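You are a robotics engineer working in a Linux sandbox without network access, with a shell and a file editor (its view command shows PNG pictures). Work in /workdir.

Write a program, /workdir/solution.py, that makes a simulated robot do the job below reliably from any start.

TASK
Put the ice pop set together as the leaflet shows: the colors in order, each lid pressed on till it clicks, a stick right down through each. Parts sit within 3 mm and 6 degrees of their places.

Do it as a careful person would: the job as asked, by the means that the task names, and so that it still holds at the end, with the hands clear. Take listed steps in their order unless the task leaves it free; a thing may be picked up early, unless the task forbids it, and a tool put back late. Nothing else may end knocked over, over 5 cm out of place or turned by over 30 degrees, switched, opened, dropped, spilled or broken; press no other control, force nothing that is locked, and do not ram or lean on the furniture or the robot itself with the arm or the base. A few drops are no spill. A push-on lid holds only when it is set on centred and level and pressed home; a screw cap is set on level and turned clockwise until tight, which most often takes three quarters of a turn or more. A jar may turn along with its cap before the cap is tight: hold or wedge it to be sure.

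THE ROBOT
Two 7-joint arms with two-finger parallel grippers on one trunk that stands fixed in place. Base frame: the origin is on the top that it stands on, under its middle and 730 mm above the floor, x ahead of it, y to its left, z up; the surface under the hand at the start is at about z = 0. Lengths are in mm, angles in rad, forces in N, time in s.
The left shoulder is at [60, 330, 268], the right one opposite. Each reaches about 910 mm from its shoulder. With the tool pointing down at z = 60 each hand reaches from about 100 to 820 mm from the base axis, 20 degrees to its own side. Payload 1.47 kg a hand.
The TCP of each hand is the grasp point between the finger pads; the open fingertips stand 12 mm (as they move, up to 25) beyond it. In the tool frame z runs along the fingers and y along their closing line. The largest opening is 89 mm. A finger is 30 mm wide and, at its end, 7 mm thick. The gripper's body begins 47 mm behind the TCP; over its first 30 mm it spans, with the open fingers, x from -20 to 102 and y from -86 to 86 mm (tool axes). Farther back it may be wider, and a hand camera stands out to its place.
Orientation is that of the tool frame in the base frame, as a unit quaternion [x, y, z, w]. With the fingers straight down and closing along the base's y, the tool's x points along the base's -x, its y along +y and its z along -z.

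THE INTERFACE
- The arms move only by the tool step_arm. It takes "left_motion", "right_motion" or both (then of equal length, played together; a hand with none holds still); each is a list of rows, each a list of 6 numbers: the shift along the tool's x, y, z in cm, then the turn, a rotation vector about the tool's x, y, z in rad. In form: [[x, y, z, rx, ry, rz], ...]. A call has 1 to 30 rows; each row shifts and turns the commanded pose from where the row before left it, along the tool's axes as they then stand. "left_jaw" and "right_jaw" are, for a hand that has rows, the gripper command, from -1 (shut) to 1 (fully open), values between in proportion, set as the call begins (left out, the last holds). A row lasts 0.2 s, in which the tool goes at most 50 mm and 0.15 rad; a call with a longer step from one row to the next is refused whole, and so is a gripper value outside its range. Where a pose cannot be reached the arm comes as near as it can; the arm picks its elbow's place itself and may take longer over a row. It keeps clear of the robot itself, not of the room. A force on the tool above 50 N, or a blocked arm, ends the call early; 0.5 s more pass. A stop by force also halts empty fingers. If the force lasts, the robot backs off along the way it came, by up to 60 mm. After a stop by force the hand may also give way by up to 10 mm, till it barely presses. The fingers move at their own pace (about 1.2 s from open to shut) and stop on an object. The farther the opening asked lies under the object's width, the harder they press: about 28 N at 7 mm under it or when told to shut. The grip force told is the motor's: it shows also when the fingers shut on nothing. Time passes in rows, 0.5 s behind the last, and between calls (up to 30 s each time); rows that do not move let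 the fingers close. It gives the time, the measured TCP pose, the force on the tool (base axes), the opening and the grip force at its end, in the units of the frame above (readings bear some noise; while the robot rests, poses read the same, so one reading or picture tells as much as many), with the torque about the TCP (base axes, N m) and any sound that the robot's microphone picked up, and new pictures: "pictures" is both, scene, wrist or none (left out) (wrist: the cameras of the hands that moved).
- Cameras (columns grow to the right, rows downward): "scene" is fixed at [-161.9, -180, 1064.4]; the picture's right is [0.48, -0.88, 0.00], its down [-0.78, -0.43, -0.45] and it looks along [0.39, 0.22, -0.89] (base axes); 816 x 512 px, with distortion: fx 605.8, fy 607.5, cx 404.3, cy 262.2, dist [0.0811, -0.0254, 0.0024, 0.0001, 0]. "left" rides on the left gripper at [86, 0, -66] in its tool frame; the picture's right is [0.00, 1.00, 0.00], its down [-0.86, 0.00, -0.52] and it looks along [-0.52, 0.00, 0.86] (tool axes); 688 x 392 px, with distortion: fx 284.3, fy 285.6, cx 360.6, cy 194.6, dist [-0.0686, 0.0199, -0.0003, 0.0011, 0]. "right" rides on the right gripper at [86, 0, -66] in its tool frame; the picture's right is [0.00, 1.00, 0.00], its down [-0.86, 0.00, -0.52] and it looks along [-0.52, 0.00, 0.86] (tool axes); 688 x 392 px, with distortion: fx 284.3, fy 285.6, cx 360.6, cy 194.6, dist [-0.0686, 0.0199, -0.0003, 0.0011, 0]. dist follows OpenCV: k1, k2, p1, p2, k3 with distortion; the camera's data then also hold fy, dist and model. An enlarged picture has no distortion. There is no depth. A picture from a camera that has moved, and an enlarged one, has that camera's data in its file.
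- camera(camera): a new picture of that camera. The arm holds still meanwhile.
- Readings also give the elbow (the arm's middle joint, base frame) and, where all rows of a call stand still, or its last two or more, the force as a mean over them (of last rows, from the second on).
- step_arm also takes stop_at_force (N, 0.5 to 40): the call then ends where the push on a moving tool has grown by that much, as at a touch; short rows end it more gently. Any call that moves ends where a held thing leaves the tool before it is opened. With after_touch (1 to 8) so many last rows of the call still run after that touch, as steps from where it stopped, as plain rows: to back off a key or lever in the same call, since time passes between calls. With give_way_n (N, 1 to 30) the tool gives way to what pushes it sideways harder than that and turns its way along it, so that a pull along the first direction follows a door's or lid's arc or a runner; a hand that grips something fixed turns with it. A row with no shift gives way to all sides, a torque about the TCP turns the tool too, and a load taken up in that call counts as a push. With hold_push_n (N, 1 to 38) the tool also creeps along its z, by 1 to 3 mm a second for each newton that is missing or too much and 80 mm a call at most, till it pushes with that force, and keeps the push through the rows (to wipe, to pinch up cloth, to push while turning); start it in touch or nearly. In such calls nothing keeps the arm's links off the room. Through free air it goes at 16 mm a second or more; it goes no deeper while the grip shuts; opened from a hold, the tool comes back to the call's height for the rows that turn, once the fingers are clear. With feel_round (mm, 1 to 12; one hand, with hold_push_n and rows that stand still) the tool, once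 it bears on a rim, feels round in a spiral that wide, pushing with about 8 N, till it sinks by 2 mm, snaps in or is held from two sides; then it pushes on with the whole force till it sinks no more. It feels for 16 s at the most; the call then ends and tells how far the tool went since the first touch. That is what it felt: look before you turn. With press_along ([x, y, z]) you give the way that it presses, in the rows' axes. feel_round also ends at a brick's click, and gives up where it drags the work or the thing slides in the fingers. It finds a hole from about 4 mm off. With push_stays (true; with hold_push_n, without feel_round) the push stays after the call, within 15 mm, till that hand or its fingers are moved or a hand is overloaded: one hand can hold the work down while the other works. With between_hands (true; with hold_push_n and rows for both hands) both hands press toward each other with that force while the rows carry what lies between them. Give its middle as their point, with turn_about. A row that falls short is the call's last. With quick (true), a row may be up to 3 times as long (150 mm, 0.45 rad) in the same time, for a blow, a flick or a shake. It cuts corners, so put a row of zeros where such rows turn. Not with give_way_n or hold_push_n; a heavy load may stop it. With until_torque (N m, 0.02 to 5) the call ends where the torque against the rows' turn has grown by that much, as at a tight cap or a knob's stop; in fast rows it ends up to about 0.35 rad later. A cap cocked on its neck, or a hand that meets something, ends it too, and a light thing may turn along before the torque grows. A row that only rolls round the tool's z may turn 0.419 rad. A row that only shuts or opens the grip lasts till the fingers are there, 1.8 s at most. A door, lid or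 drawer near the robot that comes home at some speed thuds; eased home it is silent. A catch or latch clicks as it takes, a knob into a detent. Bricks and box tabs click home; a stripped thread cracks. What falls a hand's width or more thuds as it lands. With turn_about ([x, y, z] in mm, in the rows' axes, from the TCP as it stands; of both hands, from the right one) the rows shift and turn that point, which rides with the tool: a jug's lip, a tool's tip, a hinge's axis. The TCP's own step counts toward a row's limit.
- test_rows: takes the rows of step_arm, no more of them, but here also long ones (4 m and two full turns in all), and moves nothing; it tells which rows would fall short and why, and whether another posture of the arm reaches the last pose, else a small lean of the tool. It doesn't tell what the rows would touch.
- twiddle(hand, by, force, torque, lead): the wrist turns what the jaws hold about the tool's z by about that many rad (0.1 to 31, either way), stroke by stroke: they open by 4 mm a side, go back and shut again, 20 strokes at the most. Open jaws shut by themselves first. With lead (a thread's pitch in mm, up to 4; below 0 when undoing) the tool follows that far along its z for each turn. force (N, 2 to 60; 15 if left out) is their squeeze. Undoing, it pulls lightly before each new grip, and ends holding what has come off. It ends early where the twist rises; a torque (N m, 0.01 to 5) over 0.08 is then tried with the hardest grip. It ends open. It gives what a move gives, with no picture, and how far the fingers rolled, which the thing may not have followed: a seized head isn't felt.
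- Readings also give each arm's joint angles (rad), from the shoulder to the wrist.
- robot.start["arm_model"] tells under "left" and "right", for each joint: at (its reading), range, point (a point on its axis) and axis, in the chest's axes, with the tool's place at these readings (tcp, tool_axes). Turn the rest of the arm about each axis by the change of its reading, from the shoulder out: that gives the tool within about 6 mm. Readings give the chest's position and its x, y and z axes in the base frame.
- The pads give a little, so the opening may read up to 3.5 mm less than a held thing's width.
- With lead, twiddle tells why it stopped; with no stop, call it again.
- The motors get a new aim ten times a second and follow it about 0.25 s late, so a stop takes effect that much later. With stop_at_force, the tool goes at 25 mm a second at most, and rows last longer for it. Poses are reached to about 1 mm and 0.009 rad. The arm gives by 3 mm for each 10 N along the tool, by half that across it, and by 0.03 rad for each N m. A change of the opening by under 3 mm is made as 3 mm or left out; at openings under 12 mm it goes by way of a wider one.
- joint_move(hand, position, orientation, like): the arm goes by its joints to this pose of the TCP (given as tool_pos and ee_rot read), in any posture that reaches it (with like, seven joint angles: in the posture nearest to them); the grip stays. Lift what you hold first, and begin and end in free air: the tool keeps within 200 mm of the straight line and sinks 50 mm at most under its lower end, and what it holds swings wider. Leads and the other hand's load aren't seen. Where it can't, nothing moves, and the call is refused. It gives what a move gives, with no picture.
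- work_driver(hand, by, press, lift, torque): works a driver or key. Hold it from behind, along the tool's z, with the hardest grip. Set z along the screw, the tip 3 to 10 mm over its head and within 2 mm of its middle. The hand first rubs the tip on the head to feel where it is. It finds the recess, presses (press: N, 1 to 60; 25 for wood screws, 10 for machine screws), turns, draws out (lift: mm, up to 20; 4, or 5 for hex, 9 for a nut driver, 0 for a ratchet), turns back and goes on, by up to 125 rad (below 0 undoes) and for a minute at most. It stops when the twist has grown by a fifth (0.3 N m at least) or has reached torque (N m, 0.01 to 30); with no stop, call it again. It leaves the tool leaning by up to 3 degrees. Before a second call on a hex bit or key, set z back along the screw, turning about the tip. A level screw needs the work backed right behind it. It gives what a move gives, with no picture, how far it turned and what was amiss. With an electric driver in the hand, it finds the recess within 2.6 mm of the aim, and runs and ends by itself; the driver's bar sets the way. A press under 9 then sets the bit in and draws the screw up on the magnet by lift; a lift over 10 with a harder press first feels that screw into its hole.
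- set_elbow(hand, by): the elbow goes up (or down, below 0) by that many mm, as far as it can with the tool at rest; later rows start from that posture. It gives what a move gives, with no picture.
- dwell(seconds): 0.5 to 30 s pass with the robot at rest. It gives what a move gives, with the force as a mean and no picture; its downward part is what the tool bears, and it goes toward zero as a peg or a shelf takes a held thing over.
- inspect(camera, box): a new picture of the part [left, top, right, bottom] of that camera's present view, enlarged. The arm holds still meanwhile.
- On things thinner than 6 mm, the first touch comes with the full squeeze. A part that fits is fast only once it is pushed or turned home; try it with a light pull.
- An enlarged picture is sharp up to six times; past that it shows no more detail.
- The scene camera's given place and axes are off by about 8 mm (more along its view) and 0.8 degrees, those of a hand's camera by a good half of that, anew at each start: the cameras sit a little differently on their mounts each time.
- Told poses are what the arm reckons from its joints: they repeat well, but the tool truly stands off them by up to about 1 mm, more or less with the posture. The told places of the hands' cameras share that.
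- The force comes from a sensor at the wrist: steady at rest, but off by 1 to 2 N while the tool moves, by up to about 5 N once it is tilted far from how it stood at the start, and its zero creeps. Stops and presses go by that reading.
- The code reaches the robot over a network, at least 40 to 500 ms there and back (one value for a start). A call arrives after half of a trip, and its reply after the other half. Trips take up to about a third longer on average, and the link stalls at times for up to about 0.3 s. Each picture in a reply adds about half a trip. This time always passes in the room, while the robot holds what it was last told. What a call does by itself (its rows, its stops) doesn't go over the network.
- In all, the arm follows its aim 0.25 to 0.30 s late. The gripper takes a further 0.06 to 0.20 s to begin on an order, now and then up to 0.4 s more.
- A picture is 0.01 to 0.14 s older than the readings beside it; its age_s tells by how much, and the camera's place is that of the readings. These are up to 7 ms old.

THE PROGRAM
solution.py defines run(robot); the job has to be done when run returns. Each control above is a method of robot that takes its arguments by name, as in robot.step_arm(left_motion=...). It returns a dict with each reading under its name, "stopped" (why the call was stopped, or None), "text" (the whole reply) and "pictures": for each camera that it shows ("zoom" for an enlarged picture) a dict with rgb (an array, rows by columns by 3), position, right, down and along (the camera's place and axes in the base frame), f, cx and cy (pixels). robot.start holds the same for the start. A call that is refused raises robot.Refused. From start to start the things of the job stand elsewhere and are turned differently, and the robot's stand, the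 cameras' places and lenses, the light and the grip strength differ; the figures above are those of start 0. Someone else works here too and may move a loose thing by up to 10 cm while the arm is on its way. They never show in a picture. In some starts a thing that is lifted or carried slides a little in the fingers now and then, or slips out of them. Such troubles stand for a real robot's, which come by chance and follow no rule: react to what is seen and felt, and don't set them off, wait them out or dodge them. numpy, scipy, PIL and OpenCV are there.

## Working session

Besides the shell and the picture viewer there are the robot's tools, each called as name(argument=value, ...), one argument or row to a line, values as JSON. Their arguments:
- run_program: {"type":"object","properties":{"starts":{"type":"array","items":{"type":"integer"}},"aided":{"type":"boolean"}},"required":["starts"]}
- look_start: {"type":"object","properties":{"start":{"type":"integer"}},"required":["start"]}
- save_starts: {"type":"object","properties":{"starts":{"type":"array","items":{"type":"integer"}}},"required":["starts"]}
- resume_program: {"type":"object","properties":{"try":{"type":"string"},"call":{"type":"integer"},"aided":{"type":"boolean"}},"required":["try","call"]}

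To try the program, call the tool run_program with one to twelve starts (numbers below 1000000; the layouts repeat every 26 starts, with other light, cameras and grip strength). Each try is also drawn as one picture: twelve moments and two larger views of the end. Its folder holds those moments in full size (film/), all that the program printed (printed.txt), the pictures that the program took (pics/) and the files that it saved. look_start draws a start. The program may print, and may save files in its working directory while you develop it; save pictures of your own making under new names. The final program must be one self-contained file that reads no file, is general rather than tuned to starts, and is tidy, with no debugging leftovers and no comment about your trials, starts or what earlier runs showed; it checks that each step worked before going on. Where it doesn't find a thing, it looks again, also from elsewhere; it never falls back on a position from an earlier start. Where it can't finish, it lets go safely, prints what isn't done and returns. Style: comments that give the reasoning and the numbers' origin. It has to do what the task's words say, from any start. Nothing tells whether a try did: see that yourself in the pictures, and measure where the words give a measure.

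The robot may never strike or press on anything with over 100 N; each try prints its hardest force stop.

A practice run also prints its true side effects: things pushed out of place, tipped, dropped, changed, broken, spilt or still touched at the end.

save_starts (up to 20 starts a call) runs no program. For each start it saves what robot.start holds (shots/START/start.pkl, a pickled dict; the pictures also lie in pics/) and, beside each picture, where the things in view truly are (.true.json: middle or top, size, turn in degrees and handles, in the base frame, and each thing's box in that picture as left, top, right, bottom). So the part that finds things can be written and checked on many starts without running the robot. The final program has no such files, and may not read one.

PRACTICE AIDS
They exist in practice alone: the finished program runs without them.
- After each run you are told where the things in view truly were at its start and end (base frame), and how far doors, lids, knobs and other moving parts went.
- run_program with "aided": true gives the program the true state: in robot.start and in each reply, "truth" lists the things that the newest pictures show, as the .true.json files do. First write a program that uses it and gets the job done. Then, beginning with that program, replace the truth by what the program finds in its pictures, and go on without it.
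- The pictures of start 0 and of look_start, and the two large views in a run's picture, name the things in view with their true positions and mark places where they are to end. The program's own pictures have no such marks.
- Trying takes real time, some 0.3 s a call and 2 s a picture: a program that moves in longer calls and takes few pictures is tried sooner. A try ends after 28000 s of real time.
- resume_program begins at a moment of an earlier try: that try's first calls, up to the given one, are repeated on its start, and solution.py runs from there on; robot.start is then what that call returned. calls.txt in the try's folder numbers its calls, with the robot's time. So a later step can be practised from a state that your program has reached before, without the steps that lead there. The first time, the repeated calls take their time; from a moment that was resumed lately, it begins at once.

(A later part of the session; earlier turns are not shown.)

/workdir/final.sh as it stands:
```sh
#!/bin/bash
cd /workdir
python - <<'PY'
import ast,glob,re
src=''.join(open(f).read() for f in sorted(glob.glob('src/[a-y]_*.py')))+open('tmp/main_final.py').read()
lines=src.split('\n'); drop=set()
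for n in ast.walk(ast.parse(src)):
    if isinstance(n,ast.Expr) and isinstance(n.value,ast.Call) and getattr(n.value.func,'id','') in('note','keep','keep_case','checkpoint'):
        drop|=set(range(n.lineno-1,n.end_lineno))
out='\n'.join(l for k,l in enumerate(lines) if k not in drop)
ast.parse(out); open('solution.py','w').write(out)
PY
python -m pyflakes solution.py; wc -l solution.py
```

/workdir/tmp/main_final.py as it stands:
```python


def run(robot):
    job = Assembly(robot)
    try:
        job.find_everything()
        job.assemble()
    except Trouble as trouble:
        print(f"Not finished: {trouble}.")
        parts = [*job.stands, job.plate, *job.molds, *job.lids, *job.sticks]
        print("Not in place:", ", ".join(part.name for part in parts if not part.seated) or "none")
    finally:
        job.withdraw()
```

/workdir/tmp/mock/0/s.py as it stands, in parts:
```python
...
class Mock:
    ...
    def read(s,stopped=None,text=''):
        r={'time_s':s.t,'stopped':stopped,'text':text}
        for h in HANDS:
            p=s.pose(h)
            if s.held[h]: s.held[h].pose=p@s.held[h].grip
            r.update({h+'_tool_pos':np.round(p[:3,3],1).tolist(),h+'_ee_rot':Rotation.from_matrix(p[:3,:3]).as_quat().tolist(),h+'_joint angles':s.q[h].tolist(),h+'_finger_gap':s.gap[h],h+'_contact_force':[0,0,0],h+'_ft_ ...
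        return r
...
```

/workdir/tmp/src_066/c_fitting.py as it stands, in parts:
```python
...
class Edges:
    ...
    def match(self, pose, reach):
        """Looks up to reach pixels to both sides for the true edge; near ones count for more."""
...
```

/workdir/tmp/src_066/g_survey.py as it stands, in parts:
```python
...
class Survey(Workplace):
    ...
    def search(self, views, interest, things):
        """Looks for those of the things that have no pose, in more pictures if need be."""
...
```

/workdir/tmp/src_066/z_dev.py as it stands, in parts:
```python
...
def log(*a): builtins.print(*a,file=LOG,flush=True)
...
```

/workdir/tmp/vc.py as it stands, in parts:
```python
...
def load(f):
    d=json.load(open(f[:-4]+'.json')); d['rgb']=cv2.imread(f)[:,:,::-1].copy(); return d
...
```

```bash
cd /workdir && python tmp/sm.py 066 | grep -v "SEEN\|NUDGE\|low:\|   t "; python tmp/ystat.py 066 | head -1; L=runs/066_start130/log.txt; awk '/^PLAN yellow mold/{f=1} f' $L | grep -v "fit picture\|vantage" | head -48 | cut -c1-200
```

```text
066_start123:  cal:plate 4 1.00 cal:plate 4 1.00 survey#65 a> a< rP> rM> oM< yM<-15 gM< pM<-30 rL> oL> yL>-30~ yL> gL>-30~ gL< pL> i> i> i> i> i>
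066_start124:  cal:plate 4 0.98 cal:plate 4 0.97 survey#96 a<-23 a< rP> rM< oM<-23 [#224 orange mold missing] oM<-30 yM>-15? [#295 right hand cannot get down to yellow mold] yM>-23 gM> pM< rL<!? [#391 left hand cannot get down to red lid] rL< oL>-30~ oL< yL> gL>-30~ gL> pL> i> i> i> i> i>
066_start125:  cal:plate 4 0.99 cal:plate 4 0.97 survey#62 a> a<-30 rP< rM< oM> yM>-23 gM< pM< rL> [#335 red lid misfit] oL> yL>-23~ yL> gL>-30~ gL< pL> i> [#607 stick misfit] i> i> i> i> [#725 stick misfit]
066_start126:  cal:plate 4 0.95 cal:plate 4 0.96 survey#62 a<-23 [#87 stand misfit] a<-30 rP> [#143 rack plate DROP] rP> rM< oM< yM<-23 gM<-23 pM<-30 rL< oL<-30~ oL> yL< gL>-15!?!?!?!?!? pL<-30 i< i> i> i>-15 i<-15
066_start127:  cal:plate 4 0.95 cal:plate 4 0.98 survey#62 a> a< rP> rM< oM> yM> gM<-30 pM> rL< oL> yL< gL< pL> i> i> i> i> i>
066_start128:  cal:plate 4 0.98 cal:plate 4 0.98 survey#63 a< a> rP< rM> oM> yM<-30 gM< pM< [#282 purple mold DROP] pM< rL< oL<-15~ oL< yL<-30~ yL> gL< pL<-23~ pL< i> i> i> i< i<
066_start129:  cal:plate 4 0.98 cal:plate 4 0.98 survey#65 a> [#96 stand misfit] a< rP> rM<-15 oM< yM> gM> [#272 green mold missing] gM<37~ gM< pM< rL< oL>-30~ oL< yL> gL<-23~ gL< pL> i> i> i> i> i>
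066_start130:  cal:plate 4 0.99 cal:plate 4 0.99 survey#68 a<-15 a< rP> rM< oM> yM<-23 [#234 yellow mold DROP] yM<50~!!! yM<37~ [#320 yellow mold DROP]
  END #403 <run_path>.Dropped: the yellow mold slipped out of the hand
  END #403 <run_path>.Trouble: not found: yellow mold
066_start131:  cal:plate 4 0.96 cal:plate 4 0.98 survey#64 a<-15 a<-23 rP> rM> oM<-30 yM< gM> pM>15 rL< oL>-30~ oL< yL>-30~ yL< gL< pL> i> i> i> i> i<
066_start132:  cal:plate 4 0.99 cal:plate 4 0.99 survey#65 a> a< rP> rM> oM> yM> gM< pM< rL< oL>-30~ oL< [#394 orange lid misfit] yL<-23~! yL< gL>-30~ gL< pL> i> i> i> i> i> [#735 stick DROP] i<45
20 median y: mean 0.06 sd 0.39; within sd 0.27
PLAN yellow mold left tilt -23 width 37 cost 23.90  [68.7, 195.9, 95.6, -75.0, 23.0, 180.0] [259.9, 27.0, 115.6, -84.2, 23.0, 180.0]
   #215 t=438.5 step_ l [-108.7, 471.3, 539.6] F [0.0, -0.2, 0.3] gap 53.2 q [-2.35, -0.56, -0.05, 1.59, -0.02, 2.11, 0.04] {'left_jaw': 0.1936936936936937}  
   #216 t=441.8 joint r [482.8, -258.4, 300.7] F [0.9, 0.2, 0.0] gap 46.8 q [0.17, -0.17, 0.0, 2.02, -0.01, 1.29, -0.35]   
   #217 t=444.1 joint r [306.0, -578.1, 434.4] F [0.3, -0.2, -0.1] gap 46.8 q [-0.8, -0.37, 0.01, 1.81, 0.0, 1.7, -0.18]   
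   #218 t=447.1 joint r [21.8, -547.1, 540.3] F [0.5, -0.1, -0.3] gap 46.8 q [-1.72, -0.56, -0.01, 1.59, -0.01, 2.11, 0.01]   
   #219 t=449.5 joint l [87.1, 561.6, 449.3] F [-0.3, -0.3, 0.2] gap 53.2 q [-1.36, -0.62, -0.06, 1.92, -0.02, 1.94, 0.08]   
   #220 t=451.8 joint l [260.2, 431.5, 349.3] F [-0.3, -0.3, 0.3] gap 53.2 q [-0.47, -0.68, -0.01, 2.25, 0.01, 1.77, 0.07]   
   #221 t=453.9 joint l [226.7, 235.4, 244.9] F [-0.1, -0.3, 0.2] gap 53.2 q [0.47, -0.74, 0.0, 2.58, 0.04, 1.6, 0.08]   
   #222 t=456.1 joint l [68.5, 196.2, 144.1] F [-0.1, -0.5, 0.2] gap 53.2 q [1.39, -0.8, 0.03, 2.91, 0.06, 1.44, 0.08]   
   #224 inspect left [196, 18, 532, 209]
measure yellow mold share 0.93 pose [71.7, 194.4, 0.2, 0.0, 0.0, 0.0] change [2.5, 0.2, 0.2, -0.0, -0.0, 0.0]
   #225 t=459.3 joint l [70.8, 196.4, 143.9] F [-0.1, -0.5, 0.1] gap 53.2 q [1.39, -0.8, 0.03, 2.91, 0.06, 1.44, 0.08]   
test_rows every row is in reach
   #227 t=461.4 step_ l [72.0, 195.9, 113.9] F [-0.2, -0.4, 0.3] gap 53.2 q [1.38, -0.74, 0.03, 2.97, 0.06, 1.31, 0.06]   
   #228 t=462.9 step_ l [70.8, 196.1, 115.0] F [-0.1, -0.3, 0.2] gap 53.2 q [1.38, -0.74, 0.04, 2.97, 0.06, 1.31, 0.07]   
   #229 inspect left [170, 42, 557, 262]
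measure yellow mold share 0.93 pose [71.5, 194.8, 0.3, 0.0, 0.0, 0.0] change [-0.1, 0.3, 0.3, -0.0, 0.0, 0.0]
   #230 t=465.2 step_ l [71.2, 197.0, 95.6] F [-0.2, -0.3, 0.4] gap 53.2 q [1.38, -0.68, 0.04, 3.0, 0.07, 1.23, 0.06] {'stop_at_force': 5.0}  
   #231 t=467.2 step_ l [71.0, 196.8, 95.7] F [-0.3, -0.5, 0.5] gap 36.4 q [1.38, -0.68, 0.04, 3.0, 0.07, 1.23, 0.06] {'left_jaw': -1.0}  
   #232 t=469.9 step_ l [70.7, 196.5, 194.8] F [-0.2, -0.4, 0.0] gap 36.4 q [1.38, -0.86, 0.03, 2.79, 0.05, 1.62, 0.08]   
   #233 t=471.7 joint r [3.9, -645.6, 559.7] F [-0.1, -0.3, -0.6] gap 46.8 q [-1.69, -0.21, -0.04, 1.25, -0.01, 2.11, 0.0]   
   #234 t=473.5 joint l [120.0, 96.8, 229.6] F [-0.2, -0.3, 0.3] gap 0.0 q [1.28, -0.44, 0.06, 2.43, -0.01, 1.55, -0.06]  stopped (left hand): the held thing left the tool; the commanded pose is no ['
TROUBLE the yellow mold slipped out of the hand
   #235 t=475.2 step_ l [119.9, 96.7, 229.9] F [-0.2, -0.5, 0.5] gap 10.0 q [1.28, -0.44, 0.06, 2.43, -0.01, 1.55, -0.06] {'left_jaw': -0.7747747747747747}  
   #236 t=476.7 step_ l [119.9, 96.7, 229.9] F [-0.3, -0.4, 0.3] gap 10.0 q [1.28, -0.44, 0.06, 2.43, -0.01, 1.55, -0.06]   
   #237 t=479.3 joint l [319.4, 175.1, 344.9] F [-0.3, -0.4, 0.1] gap 10.0 q [0.52, -0.36, 0.03, 2.03, -0.0, 1.74, -0.04]   
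   #238 t=481.4 joint l [376.6, 411.7, 458.5] F [-0.2, -0.4, 0.3] gap 10.0 q [-0.26, -0.29, 0.01, 1.64, -0.0, 1.92, -0.02]   
   #239 t=483.4 joint l [219.3, 607.9, 560.3] F [-0.5, -0.4, 0.7] gap 10.0 q [-1.07, -0.21, 0.01, 1.25, 0.01, 2.11, -0.0]   
   #240 t=485.9 joint r [354.6, -548.7, 507.0] F [0.3, 0.1, -0.6] gap 46.8 q [-0.62, -0.36, -0.02, 1.63, -0.0, 1.7, 0.0]   
   #241 t=488.4 joint r [411.5, -152.3, 443.5] F [0.5, -0.1, -0.4] gap 46.8 q [0.46, -0.52, 0.0, 2.03, 0.0, 1.27, -0.01]   
   #242 t=490.7 joint r [59.6, 69.3, 375.1] F [0.2, 0.2, -0.4] gap 46.8 q [1.54, -0.68, 0.03, 2.42, 0.02, 0.86, -0.02]   
   #243 t=492.5 step_ r [60.1, 69.3, 375.0] F [0.4, -0.1, -0.3] gap 9.6 q [1.54, -0.68, 0.02, 2.42, 0.03, 0.86, -0.02] {'right_jaw': -0.7747747747747747}  
   #245 camera right 
   #246 t=497.6 joint r [259.6, 16.6, 375.0] F [-0.1, 0.2, -0.1] gap 9.6 q [0.73, -0.2, 0.0, 1.89, 0.52, 1.62, -1.9]   
   #248 camera right 
   #249 t=502.7 joint r [404.7, -274.3, 432.4] F [0.3, 0.2, -0.3] gap 9.6 q [-0.09, -0.32, 0.0, 1.8, 0.34, 1.78, -1.27]   
   #250 t=504.8 joint r [268.2, -529.8, 488.8] F [0.2, 0.1, 0.0] gap 9.6 q [-0.9, -0.44, -0.02, 1.7, 0.17, 1.94, -0.62]   
   #251 t=507.7 joint r [22.4, -547.1, 539.7] F [0.4, -0.1, -0.4] gap 9.6 q [-1.72, -0.56, -0.01, 1.59, -0.0, 2.11, 0.01]   
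   #252 t=509.9 joint l [350.2, 336.2, 470.4] F [-0.4, -0.2, 0.4] gap 10.0 q [-0.23, -0.42, -0.0, 1.74, 0.24, 1.94, -0.99]   
   #253 t=512.2 joint l [189.5, 104.0, 375.1] F [-0.1, -0.4, 0.4] gap 10.0 q [0.58, -0.63, -0.01, 2.23, 0.48, 1.78, -2.0]   
   #255 camera left 
fits 0.79 [95.5, 150.2, 13.1, 103.4, 82.4, 0.0] 0.76 0.72 [96.3, 149.1, 14.5, 103.3, 83.6, 0.0] 0.78 0.70 [71.2, 227.4, 13.1, -67.2, 82.4, -0.0] 0.31 0.64 [74.0, 224.8, 40.6, 110.2, 73.2, -180.0] 0.42
identify yellow mold 0.77 0.76 [95.5, 150.2, 13.1, 103.4, 82.4, 0.0]
   #256 t=519.0 joint l [163.5, 207.4, 268.5] F [-0.2, -0.4, 0.4] gap 10.0 q [0.54, -0.83, -0.02, 2.58, 0.21, 1.77, -2.61]   
   #258 inspect left [280, 97, 416, 174]
   #259 t=524.7 joint l [76.3, 177.3, 279.8] F [0.0, -0.3, 0.4] gap 10.0 q [1.43, -1.22, 0.02, 2.7, 0.02, 1.66, -0.31]   
   #261 inspect left [260, 62, 455, 173]
   #262 t=528.8 joint l [105.5, 187.0, 279.9] F [-0.3, -0.3, 0.4] gap 10.0 q [1.21, -1.23, 0.02, 2.7, 0.02, 1.67, 0.53]   /workdir/tmp/ystat.py:22: RuntimeWarning: Mean of empty slice.
  k=(abs(a[:,1])>=lo)&(abs(a[:,1])<hi); print(lo,hi,k.sum(),'lid misfits/hand %.2f'%a[k,4].mean(),'cal %.3f'%a[k,0].mean())
numpy/_core/_methods.py:144: RuntimeWarning: invalid value encountered in scalar divide
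  ret = ret.dtype.type(ret / rcount)
```

```bash
cd /workdir && L=runs/066_start130/log.txt; awk '/^PLAN yellow mold left tilt 37/{f=1} f' $L | grep -v "fit picture" | sed '/TROUBLE/q' | cut -c1-190;  python - <<'E'
import pickle,glob
S=pickle.load(open(sorted(glob.glob('/workdir/runs/066_start130/cp_*'))[0],'rb')); print(S['sides'])
E
sed -n '/def travel/,/^    def go/p' src/f_robot.py
```

```text
PLAN yellow mold left tilt 37 width 43 cost 15.78 relay [52.2, 180.2, 35.4, -1.1, -37.0, 180.0] [119.3, -99.3, 70.0, -45.0, 45.4, 180.0]
   #305 t=614.7 step_ l [62.4, 179.8, 136.1] F [-0.3, -0.6, 0.3] gap 59.6 q [0.69, -0.52, -0.01, 2.92, 0.5, 1.49, -2.7] {'left_jaw': 0.3288288288288288}  
vantage [0.0, 0.0, 0.0] 0.85 23.78
   #306 t=619.1 joint l [72.8, 42.1, 336.6] F [-0.3, -0.4, 0.3] gap 59.6 q [1.48, -0.65, 0.04, 2.3, 0.02, 1.49, -0.11]   
   #307 t=622.9 joint l [52.2, 179.4, 357.8] F [-0.4, -0.5, 0.3] gap 59.6 q [2.33, -0.88, 0.08, 2.42, -0.44, 2.04, 2.23]   
   #308 t=624.7 joint l [52.8, 180.2, 137.8] F [-0.2, -0.2, 0.2] gap 59.6 q [2.28, -0.81, 0.09, 3.0, -0.4, 1.42, 2.47]   
   #310 inspect left [230, 146, 495, 297]
measure yellow mold share 0.92 pose [119.9, 177.2, 13.0, 178.9, 82.4, 0.0] change [-0.1, 1.6, -0.1, 0.0, -0.0, -0.0]
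   #311 t=627.9 joint l [52.1, 178.9, 137.9] F [-0.2, -0.3, 0.5] gap 59.6 q [2.28, -0.81, 0.09, 3.0, -0.4, 1.42, 2.47]   
test_rows every row is in reach
   #313 t=630.3 step_ l [52.8, 178.7, 76.7] F [-0.2, -0.2, 0.5] gap 59.6 q [2.24, -0.57, 0.09, 3.08, -0.48, 1.13, 2.6]   
   #314 inspect left [180, 118, 549, 328]
measure yellow mold share 0.94 pose [119.8, 177.2, 12.9, 178.9, 82.4, 0.0] change [0.0, 0.0, -0.2, -0.0, -0.0, 0.0]
   #315 t=633.7 step_ l [51.6, 178.4, 35.4] F [-0.3, -0.2, 0.5] gap 59.6 q [2.15, -0.33, 0.13, 3.08, -0.58, 0.91, 2.73] {'stop_at_force': 5.0}  
   #316 t=636.2 step_ l [51.8, 178.6, 35.4] F [-0.3, -0.3, 0.9] gap 41.2 q [2.15, -0.33, 0.12, 3.08, -0.58, 0.91, 2.73] {'left_jaw': -1.0}  
   #317 t=638.9 step_ l [52.5, 178.3, 135.9] F [-0.1, -0.3, 0.2] gap 41.2 q [2.27, -0.8, 0.09, 3.0, -0.4, 1.41, 2.47]   
vantage [0.0, 0.0, 0.0] 0.00 14.57
   #318 t=641.6 joint r [98.4, -546.5, 539.5] F [0.3, -0.1, -0.4] gap 9.6 q [-1.34, -0.56, -0.02, 1.59, -0.02, 2.11, 0.02]   
   #319 t=643.6 joint l [52.3, 177.9, 265.8] F [-0.4, -0.5, 0.2] gap 41.2 q [2.3, -0.93, 0.09, 2.7, -0.4, 1.82, 2.31]   
   #320 t=645.4 joint l [52.3, 113.3, 335.5] F [-0.3, -0.5, 0.3] gap 10.4 q [1.8, -0.7, 0.06, 2.32, -0.22, 1.77, 1.91]  stopped (left hand): the held thing left the tool; the commanded pose 
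TROUBLE the yellow mold slipped out of the hand
[(array([1., 0., 0.]), np.float64(693.5627289095131), np.True_), (array([6.123234e-17, 1.000000e+00, 0.000000e+00]), np.float64(629.0160363881968), np.True_), (array([-1.0000000e+00,  1.2246468e-16,  0.0000000e+00]), np.float64(132.7515364275908), np.True_), (array([-1.8369702e-16, -1.0000000e+00,  0.0000000e+00]), np.float64(611.461545406132), np.True_)]
    def travel(self, arm, pose):
        """A long move, by the joints, round everything that is known."""
        kin, other = arm.kinematics, self.other(arm)
        (goal,), (reached,) = kin.solve(pose)
        load = load_balls(arm.load.shape, arm.load.grip) if arm.load else ()
        obstacles = self.known(arm.load) + MAST + other.kinematics.links(other.joints, True)
        room = Room(kin, obstacles, self.walls, arm.gap, load, self.floor)
        arm.parked = False
        for share, attempt in ((1, 0), (1, 1), (0.5, 0), (0.5, 2), (0.5, 3)) * reached.item():
            way = room.way(arm.joints, goal, share * TRAVEL_MARGIN, attempt)
            if not way:
                continue
            # joint_move keeps near the straight line, so wide swings go in pieces.
            stops = [like for a, b in zip([arm.joints] + way, way)
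                     for like in np.linspace(a, b, 2 + int(abs(b - a)[:6].max() / 1.1))[1:]]
            if all(self.turn_joints(arm, *stop) for stop in zip([*kin.forward(stops)[0][:-1], pose], stops)):
                return
        raise Blocked(f"the {arm.hand} arm finds no way to {np.round(pose[:3, 3])}")

    def turn_joints(self, arm, pose, like):
        """Tells whether it got there. Close to the robot itself joint_move refuses; rows may
        still take the same way."""
        try:
            self.call("joint_move", hand=arm.hand, position=pose[:3, 3].tolist(), like=like.tolist(),
                      orientation=Rotation.from_matrix(pose[:3, :3]).as_quat().tolist())
        except Refusal:
            postures = np.linspace(arm.joints, like, 3 + int(abs(like - arm.joints).max() / 0.15))
            poses = [*arm.kinematics.forward(postures[1:-1])[0], pose]
            if not self.can_glide(arm, *poses):
                return False
            self.glide(arm, *poses, stride=25.0, pause=2)
        if self.readings["stopped"]:
            raise Blocked(f"the {arm.hand} arm was stopped: {self.readings['stopped']}")
        return distance(arm.pose, pose) < 10 and abs(arm.joints - like).max() < 0.7

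    def park(self, arm, postures=None):
        """Swings the arm away from the work, and clear of these postures of the other arm."""
        kin, other = arm.kinematics, self.other(arm)
        postures = [other.joints] if postures is None else postures

        def spare(things):
            return Room(other.kinematics, things, [], WIDEST / 2).clearance(postures, True).min()

        if arm.parked and spare(kin.links(arm.joints, True)) > spare([kin.keep_out]) - 5:
            return
        side = np.sign(kin.shoulder[1])
        poses, joints = self.stations(arm, [
            tool_down(carry(frame(kin.shoulder * (1, 1, 0), bearing), (radius, 0, z)), bearing + 180)
            for bearing in side * np.arange(-140, 161, 20)
            for radius, z in ((220, 540), (300, 400), (370, 400), (440, 400), (320, 560))])
        if len(poses):
            places = poses[:, :3, 3]
            # Far from the work and the other arm, but not stretched out over the table's edge.
            costs = (-np.minimum(np.linalg.norm(places[:, :2] - (300, -150 * side), axis=1), 750) / 30
                     + np.linalg.norm(places[:, :2] - kin.shoulder[:2], axis=1) / 50
                     + abs(joints - arm.joints)[:, :4].sum(1)
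                     - [spare(kin.links(each, True)) for each in joints])
            for k in costs.argsort()[:3]:
                try:
                    self.travel(arm, poses[k])
                except Blocked:
                    continue
                arm.parked = True
                return
        raise Blocked(f"there is no place to park the {arm.hand} arm")

    def go(self, arm, pose, postures=None):
```

```bash
cd /workdir && cat > tmp/dr2.py <<'E'
import glob,re,numpy as np
ev=[]; zs=[]
for d in sorted(glob.glob('/workdir/runs/0[3-6]*')):
    try: L=open(d+'/log.txt').read().split('\n')
    except FileNotFoundError: continue
    inj=any('INJECT' in l for l in L) or d[-12:].lstrip('/')[:3] in('052','053','054','055','056')
    held=False; prev=None; pick=0; k0=0
    for k,l in enumerate(L):
        if l.startswith('PLAN'): hand=re.search(r' (left|right) tilt',l).group(1)[0]; held=False
        m=re.match(r'   #\d+ t=(\S+) (joint|step_) (.) (\[.*?\])',l)
        if m:
            t=float(m.group(1)); p=np.array(eval(m.group(4)))
            if held and m.group(3)==hand and m.group(2)=='joint' and not inj and '/06' in d: zs.append(p[2]-pick)
            if "_jaw': -1.0" in l: held=True; pick=p[2]; t0=t; k0=0
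            elif '_jaw' in l and m.group(3)==locals().get('hand'): held=False
            k0+=m.group(3)==locals().get('hand')
            if 'left the tool' in l and held:
                name=re.match(r'TROUBLE the (.*) slipped',next((x for x in L[k:k+6] if 'slipped' in x),'TROUBLE the ? slipped')).group(1)
                nxt=[]
                for x in L[k:]:
                    if x.startswith('PLAN'): break
                    if x.startswith('identify '+name): nxt.append(eval(x[x.index('['):]))
                ev.append((name.split()[-1],p[2]-pick,np.hypot(*(np.array(nxt[-1][:2])-p[:2])) if nxt else -1,k0,t-t0,m.group(2),d[-12:])); held=False
for n in('mold','lid','stick','stand','plate'):
    print(n,' '.join('%d:%d'%(e[1],e[2]) for e in sorted(ev,key=lambda e:e[1]) if e[0]==n))
print('call no after grasp',np.bincount([e[3] for e in ev])); zs=np.array(zs); print(len(zs),np.percentile(zs,[10,50,75,90,95,99]).round())
E
python tmp/dr2.py; sed -n '/^class Room/,$p' src/e_arms.py | sed -n '/def way/,$p'
```

```text
mold 63:1 67:1 70:4 99:2 99:3 100:2 133:57 198:67 300:-1
lid 17:2 26:35 64:13 97:2 99:1 100:4 100:3 101:25 112:22 140:14 151:35
stick 82:26 145:192
stand 43:2 87:1 100:47 105:129 116:72 116:38 140:21 161:64
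plate 71:23 74:1 75:3 88:3 100:12 121:23 371:99
call no after grasp [ 0  0 18 10  2  2  2  1  0  1  2  0  1  0  0  0  0  0  0  0  0  0  0  0
  0  0  0  0  0  0  0  0  0  0  0  0  0  0  0  0  0  0  1]
1627 [100. 145. 160. 186. 214. 257.]
    def way(self, start, goal, margin, attempt):
        """Postures to pass on the way from start to goal, each reached from the last by turning
        the joints evenly; None if there is no such way. It is the shortest way through a net
        of postures above and around the two, whose links are tested as they are needed."""
        kin = self.kinematics
        ends = self.clearance([start, goal])
        targets = []
        for pose in kin.forward([start, goal])[0]:
            outward = unit((pose[:3, 3] - kin.shoulder) * (1, 1, 0))
            targets += [shifted(pose, rise * UP + out * outward)
                        for rise in (0, 60, 130, 220) for out in (0, -70, 70) if rise or out]
        near, reached = kin.solve(targets)
        nodes = [start, goal, *near[reached]]
        # Between them the fingers point down, 220 to 400 mm out from the shoulder and 300 to 540 up.
        # Later attempts add postures drawn by lot, which also lead round the two ends.
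        swings = np.linspace(start[0] + start[2], goal[0], 5)
        folds = ((-0.65, 2.3), (-0.25, 2.1), (-0.4, 1.85), (-0.55, 1.6))
        net = [(swing, *fold, roll) for swing, fold, roll in
               itertools.product(swings, folds, np.linspace(start[6], goal[6], 3))]
        lot = np.random.default_rng(attempt)
        net += list(lot.uniform((swings.min() - 0.6, -0.8, 1.4, min(start[6], goal[6]) - 0.5),
                                (swings.max() + 0.6, 0.1, 2.9, max(start[6], goal[6]) + 0.5),
                                (150 * bool(attempt), 4)))
        nodes += [np.clip((swing, lift, 0, bend, 0, np.pi - lift - bend, roll), kin.low, kin.high)
                  for swing, lift, bend, roll in net]
        nodes = np.array(nodes)
        # Counting long links dearer than their length keeps the tests on those likely to be free.
        lengths = np.linalg.norm((nodes[:, None] - nodes) * (1, 1, 0.7, 0.8, 0.4, 0.4, 0.25), axis=2)
        lengths = lengths ** (1.7 if attempt else 1) + 0.25
        if attempt > 1:
            lengths[0, 1] = np.inf
        tight = 2 + np.flatnonzero(self.clearance(nodes[2:]) < min(margin, ends.min()))
        lengths[tight] = lengths[:, tight] = np.inf
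        tested = set()
        for _ in range(700 if attempt else 150):
            costs, before = dijkstra(np.where(np.isfinite(lengths), lengths, 0), indices=0,
                                     return_predecessors=True)
            if not np.isfinite(costs[1]):
                return None
            chain = [1]
            while chain[0]:
                chain.insert(0, before[chain[0]])
            for a, b in zip(chain, chain[1:]):
                if (a, b) not in tested:
                    share = np.linspace(0, 1, 6 + int(abs(nodes[b] - nodes[a]).max() / 0.06))
                    postures = nodes[a] + share[:, None] * (nodes[b] - nodes[a])
                    # Near its two ends the way may be as tight as they are.
                    places = kin.forward(np.vstack([start, goal, postures]))[0][:, :3, 3]
                    away = np.linalg.norm(places[2:, None] - places[:2], axis=2)
                    need = np.minimum((ends - 3 + 0.1 * away).min(1), margin)
                    if (self.clearance(postures) < need).any():
                        lengths[a, b] = np.inf
                        break
                    tested.add((a, b))
            else:
                return list(nodes[chain[1:]])
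        return None
```

```bash
cd /workdir && ./final.sh 2>&1 | tail -1; awk 'length>110' solution.py; grep -n "note(\|keep(\|keep_case\|checkpoint\|pickle\|open(\|log(" solution.py; diff tmp/final_a.py solution.py | grep '^>' | cut -c3- | grep -v "^$" | head -90; python -c "
import ast,re
s=open('/workdir/solution.py').read(); t=ast.parse(s)
names=[n.name for n in ast.walk(t) if isinstance(n,(ast.FunctionDef,ast.ClassDef))]+[x.id for n in t.body if isinstance(n,ast.Assign) for g in n.targets for x in ast.walk(g) if isinstance(x,ast.Name)]
print('unused:',[n for n in set(names) if len(re.findall(r'\b'+n+r'\b',s))<2])"
```

```text
2512 solution.py
509:            amount = cv2.merge([0.8 * np.log(level), (red - blue) / level,
523:        slope = np.hypot(*np.gradient(np.log(level + 0.05)))
MOLD_FLOOR, COLLAR_UNDERSIDE, COLLAR_TOP, MOLD_TOP = 4.0, 62.0, 66.0, 80.0
LID_ON_MOLD = 71.0              # the height of a clicked lid's edge on its mold
# A mold with its lid on, and with the room for a stick, which it may or may not have.
POP = Shape(MOLD.pieces[:2] + [lathe(*((radius, LID_ON_MOLD + z) for z in span)) for radius, span in
                               ((22.15, (0, LID_DECK)), (8, (LID_DECK, LID_TOP)))]
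            + [lathe((3, LID_ON_MOLD + LID_TOP), (3, MOLD_FLOOR + STICK_LENGTH))],
            blind=lambda p: (p[:, 2] > LID_ON_MOLD + LID_DECK) & (np.hypot(p[:, 0], p[:, 1]) < 4))
FALLEN = {STAND: [94.4], PLATE: [], MOLD: [82.4, 180], LID: [140, 180], STICK: [90], POP: []}
    # for distance; the mount; and the arm's own error in each view, which would pass for the mount's.
    scale = np.r_[doubt.spread, 0.3]
    if mount is not None:
        scale = np.r_[scale, np.repeat([3.0, 0.6] + [0.2, 0.04] * len(views), 3)]
        for view, error in zip(views, state[13:].reshape(-1, 6)):
            view.remount(mount @ screw(state[7:13]) @ screw(error))
    return (pose, share) + (() if mount is None else (mount @ screw(state[7:13]),))
# The stand between the arms: the camera mast's foot, neck and bracket, and its leaning pole.
MAST = [Thing("robot", Shape([lathe((50, 0), (50, 60)), lathe((36, 60), (36, 81)),
                              box((-130, 73), (-28, 28), (81, 105))]), pose=np.eye(4)),
        return (part.shape in FALLEN and part.former is not None and not part.seated
                and Solids([self.tray]).distance(part.middle) < 30)
        if astray and resting:
            pose = shifted(pose, -self.height_over_ground(thing, pose) * UP)
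        if astray and ((lowest := self.height_over_ground(thing, pose)) < 0 or alone):
    def height_over_ground(self, part, pose):
        """How high the part would be, at that pose, over the table or the tray's floor."""
        corners = carry(pose, part.shape.corners)
        inside = (abs(carry(inverse(self.tray.pose), corners)) < TRAY.high - 4)[:, :2].all(1)
        return (corners[:, 2] - TRAY_FLOOR * inside).min()
    POP: grips(16, LID_ON_MOLD + 18.5, 6, (0, 15, -15, 23, -23, 30, -30)),      # by the lid's chimney
        choices = GRIPS[part.shape] + TIGHT_GRIPS.get(part.shape, []) * tight
CATCH = {STAND: 2.5, PLATE: 2.0, MOLD: 6.0, LID: 1.3, STICK: 3.0, POP: 6.0}
        plan.arm.load, part.former, part.seated = part, part.pose, False
        seats, parts = dict(to_do), [part for part, _ in to_do]
            for part in filter(self.in_tray, self.known()):
                if plan := (part in seats and self.route(part, seats[part])) or self.clear_away(part, [part]):
                    return part, plan
                if move := self.uncover(part):
                    return move
            for part, seat in to_do:
                if plan := self.route(part, seat):
    def uncover(self, part):
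        """(thing, plan) that takes the nearest mold out of the rack, or at last the plate off it; None
        if no hand would get at the part even then. The steps build the rack up again afterwards."""
        things = self.things
        self.things = [thing for thing in things if thing in self.stands or not thing.seated]
        ways = self.ways_to(part, part.pose, tight=True)
        self.things = things
        covers = [mold for mold in self.molds if mold.seated] or [self.plate] * self.plate.seated
        for cover in sorted(covers, key=lambda cover: np.linalg.norm(cover.middle - part.middle)):
            self.regroup(cover)
            if plan := ways and self.clear_away(cover, [part]):
                return cover, plan
        self.regroup()
        return None
    def regroup(self, leaving=None):
        """A mold that is out of the rack, or leaving it, counts as one thing with its lid and stick."""
        for mold, lid, stick in zip(self.molds, self.lids, self.sticks):
            whole = lid.seated and (mold is leaving or not mold.seated)
            if whole != (mold.shape is POP):
                mold.shape = POP if whole else MOLD
                for rider, height in ((lid, LID_ON_MOLD), (stick, MOLD_FLOOR))[:1 + stick.seated]:
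                    rider.pose = None if whole else shifted(mold.pose, height * UP)
                    rider.base = None if whole else self.tray
            self.regroup()
unused: []
```

```bash
cd /workdir && cp solution.py tmp/final_b.py && md5sum solution.py
```

```text
9377b7f41b207abc25366fca7355d964  solution.py
```

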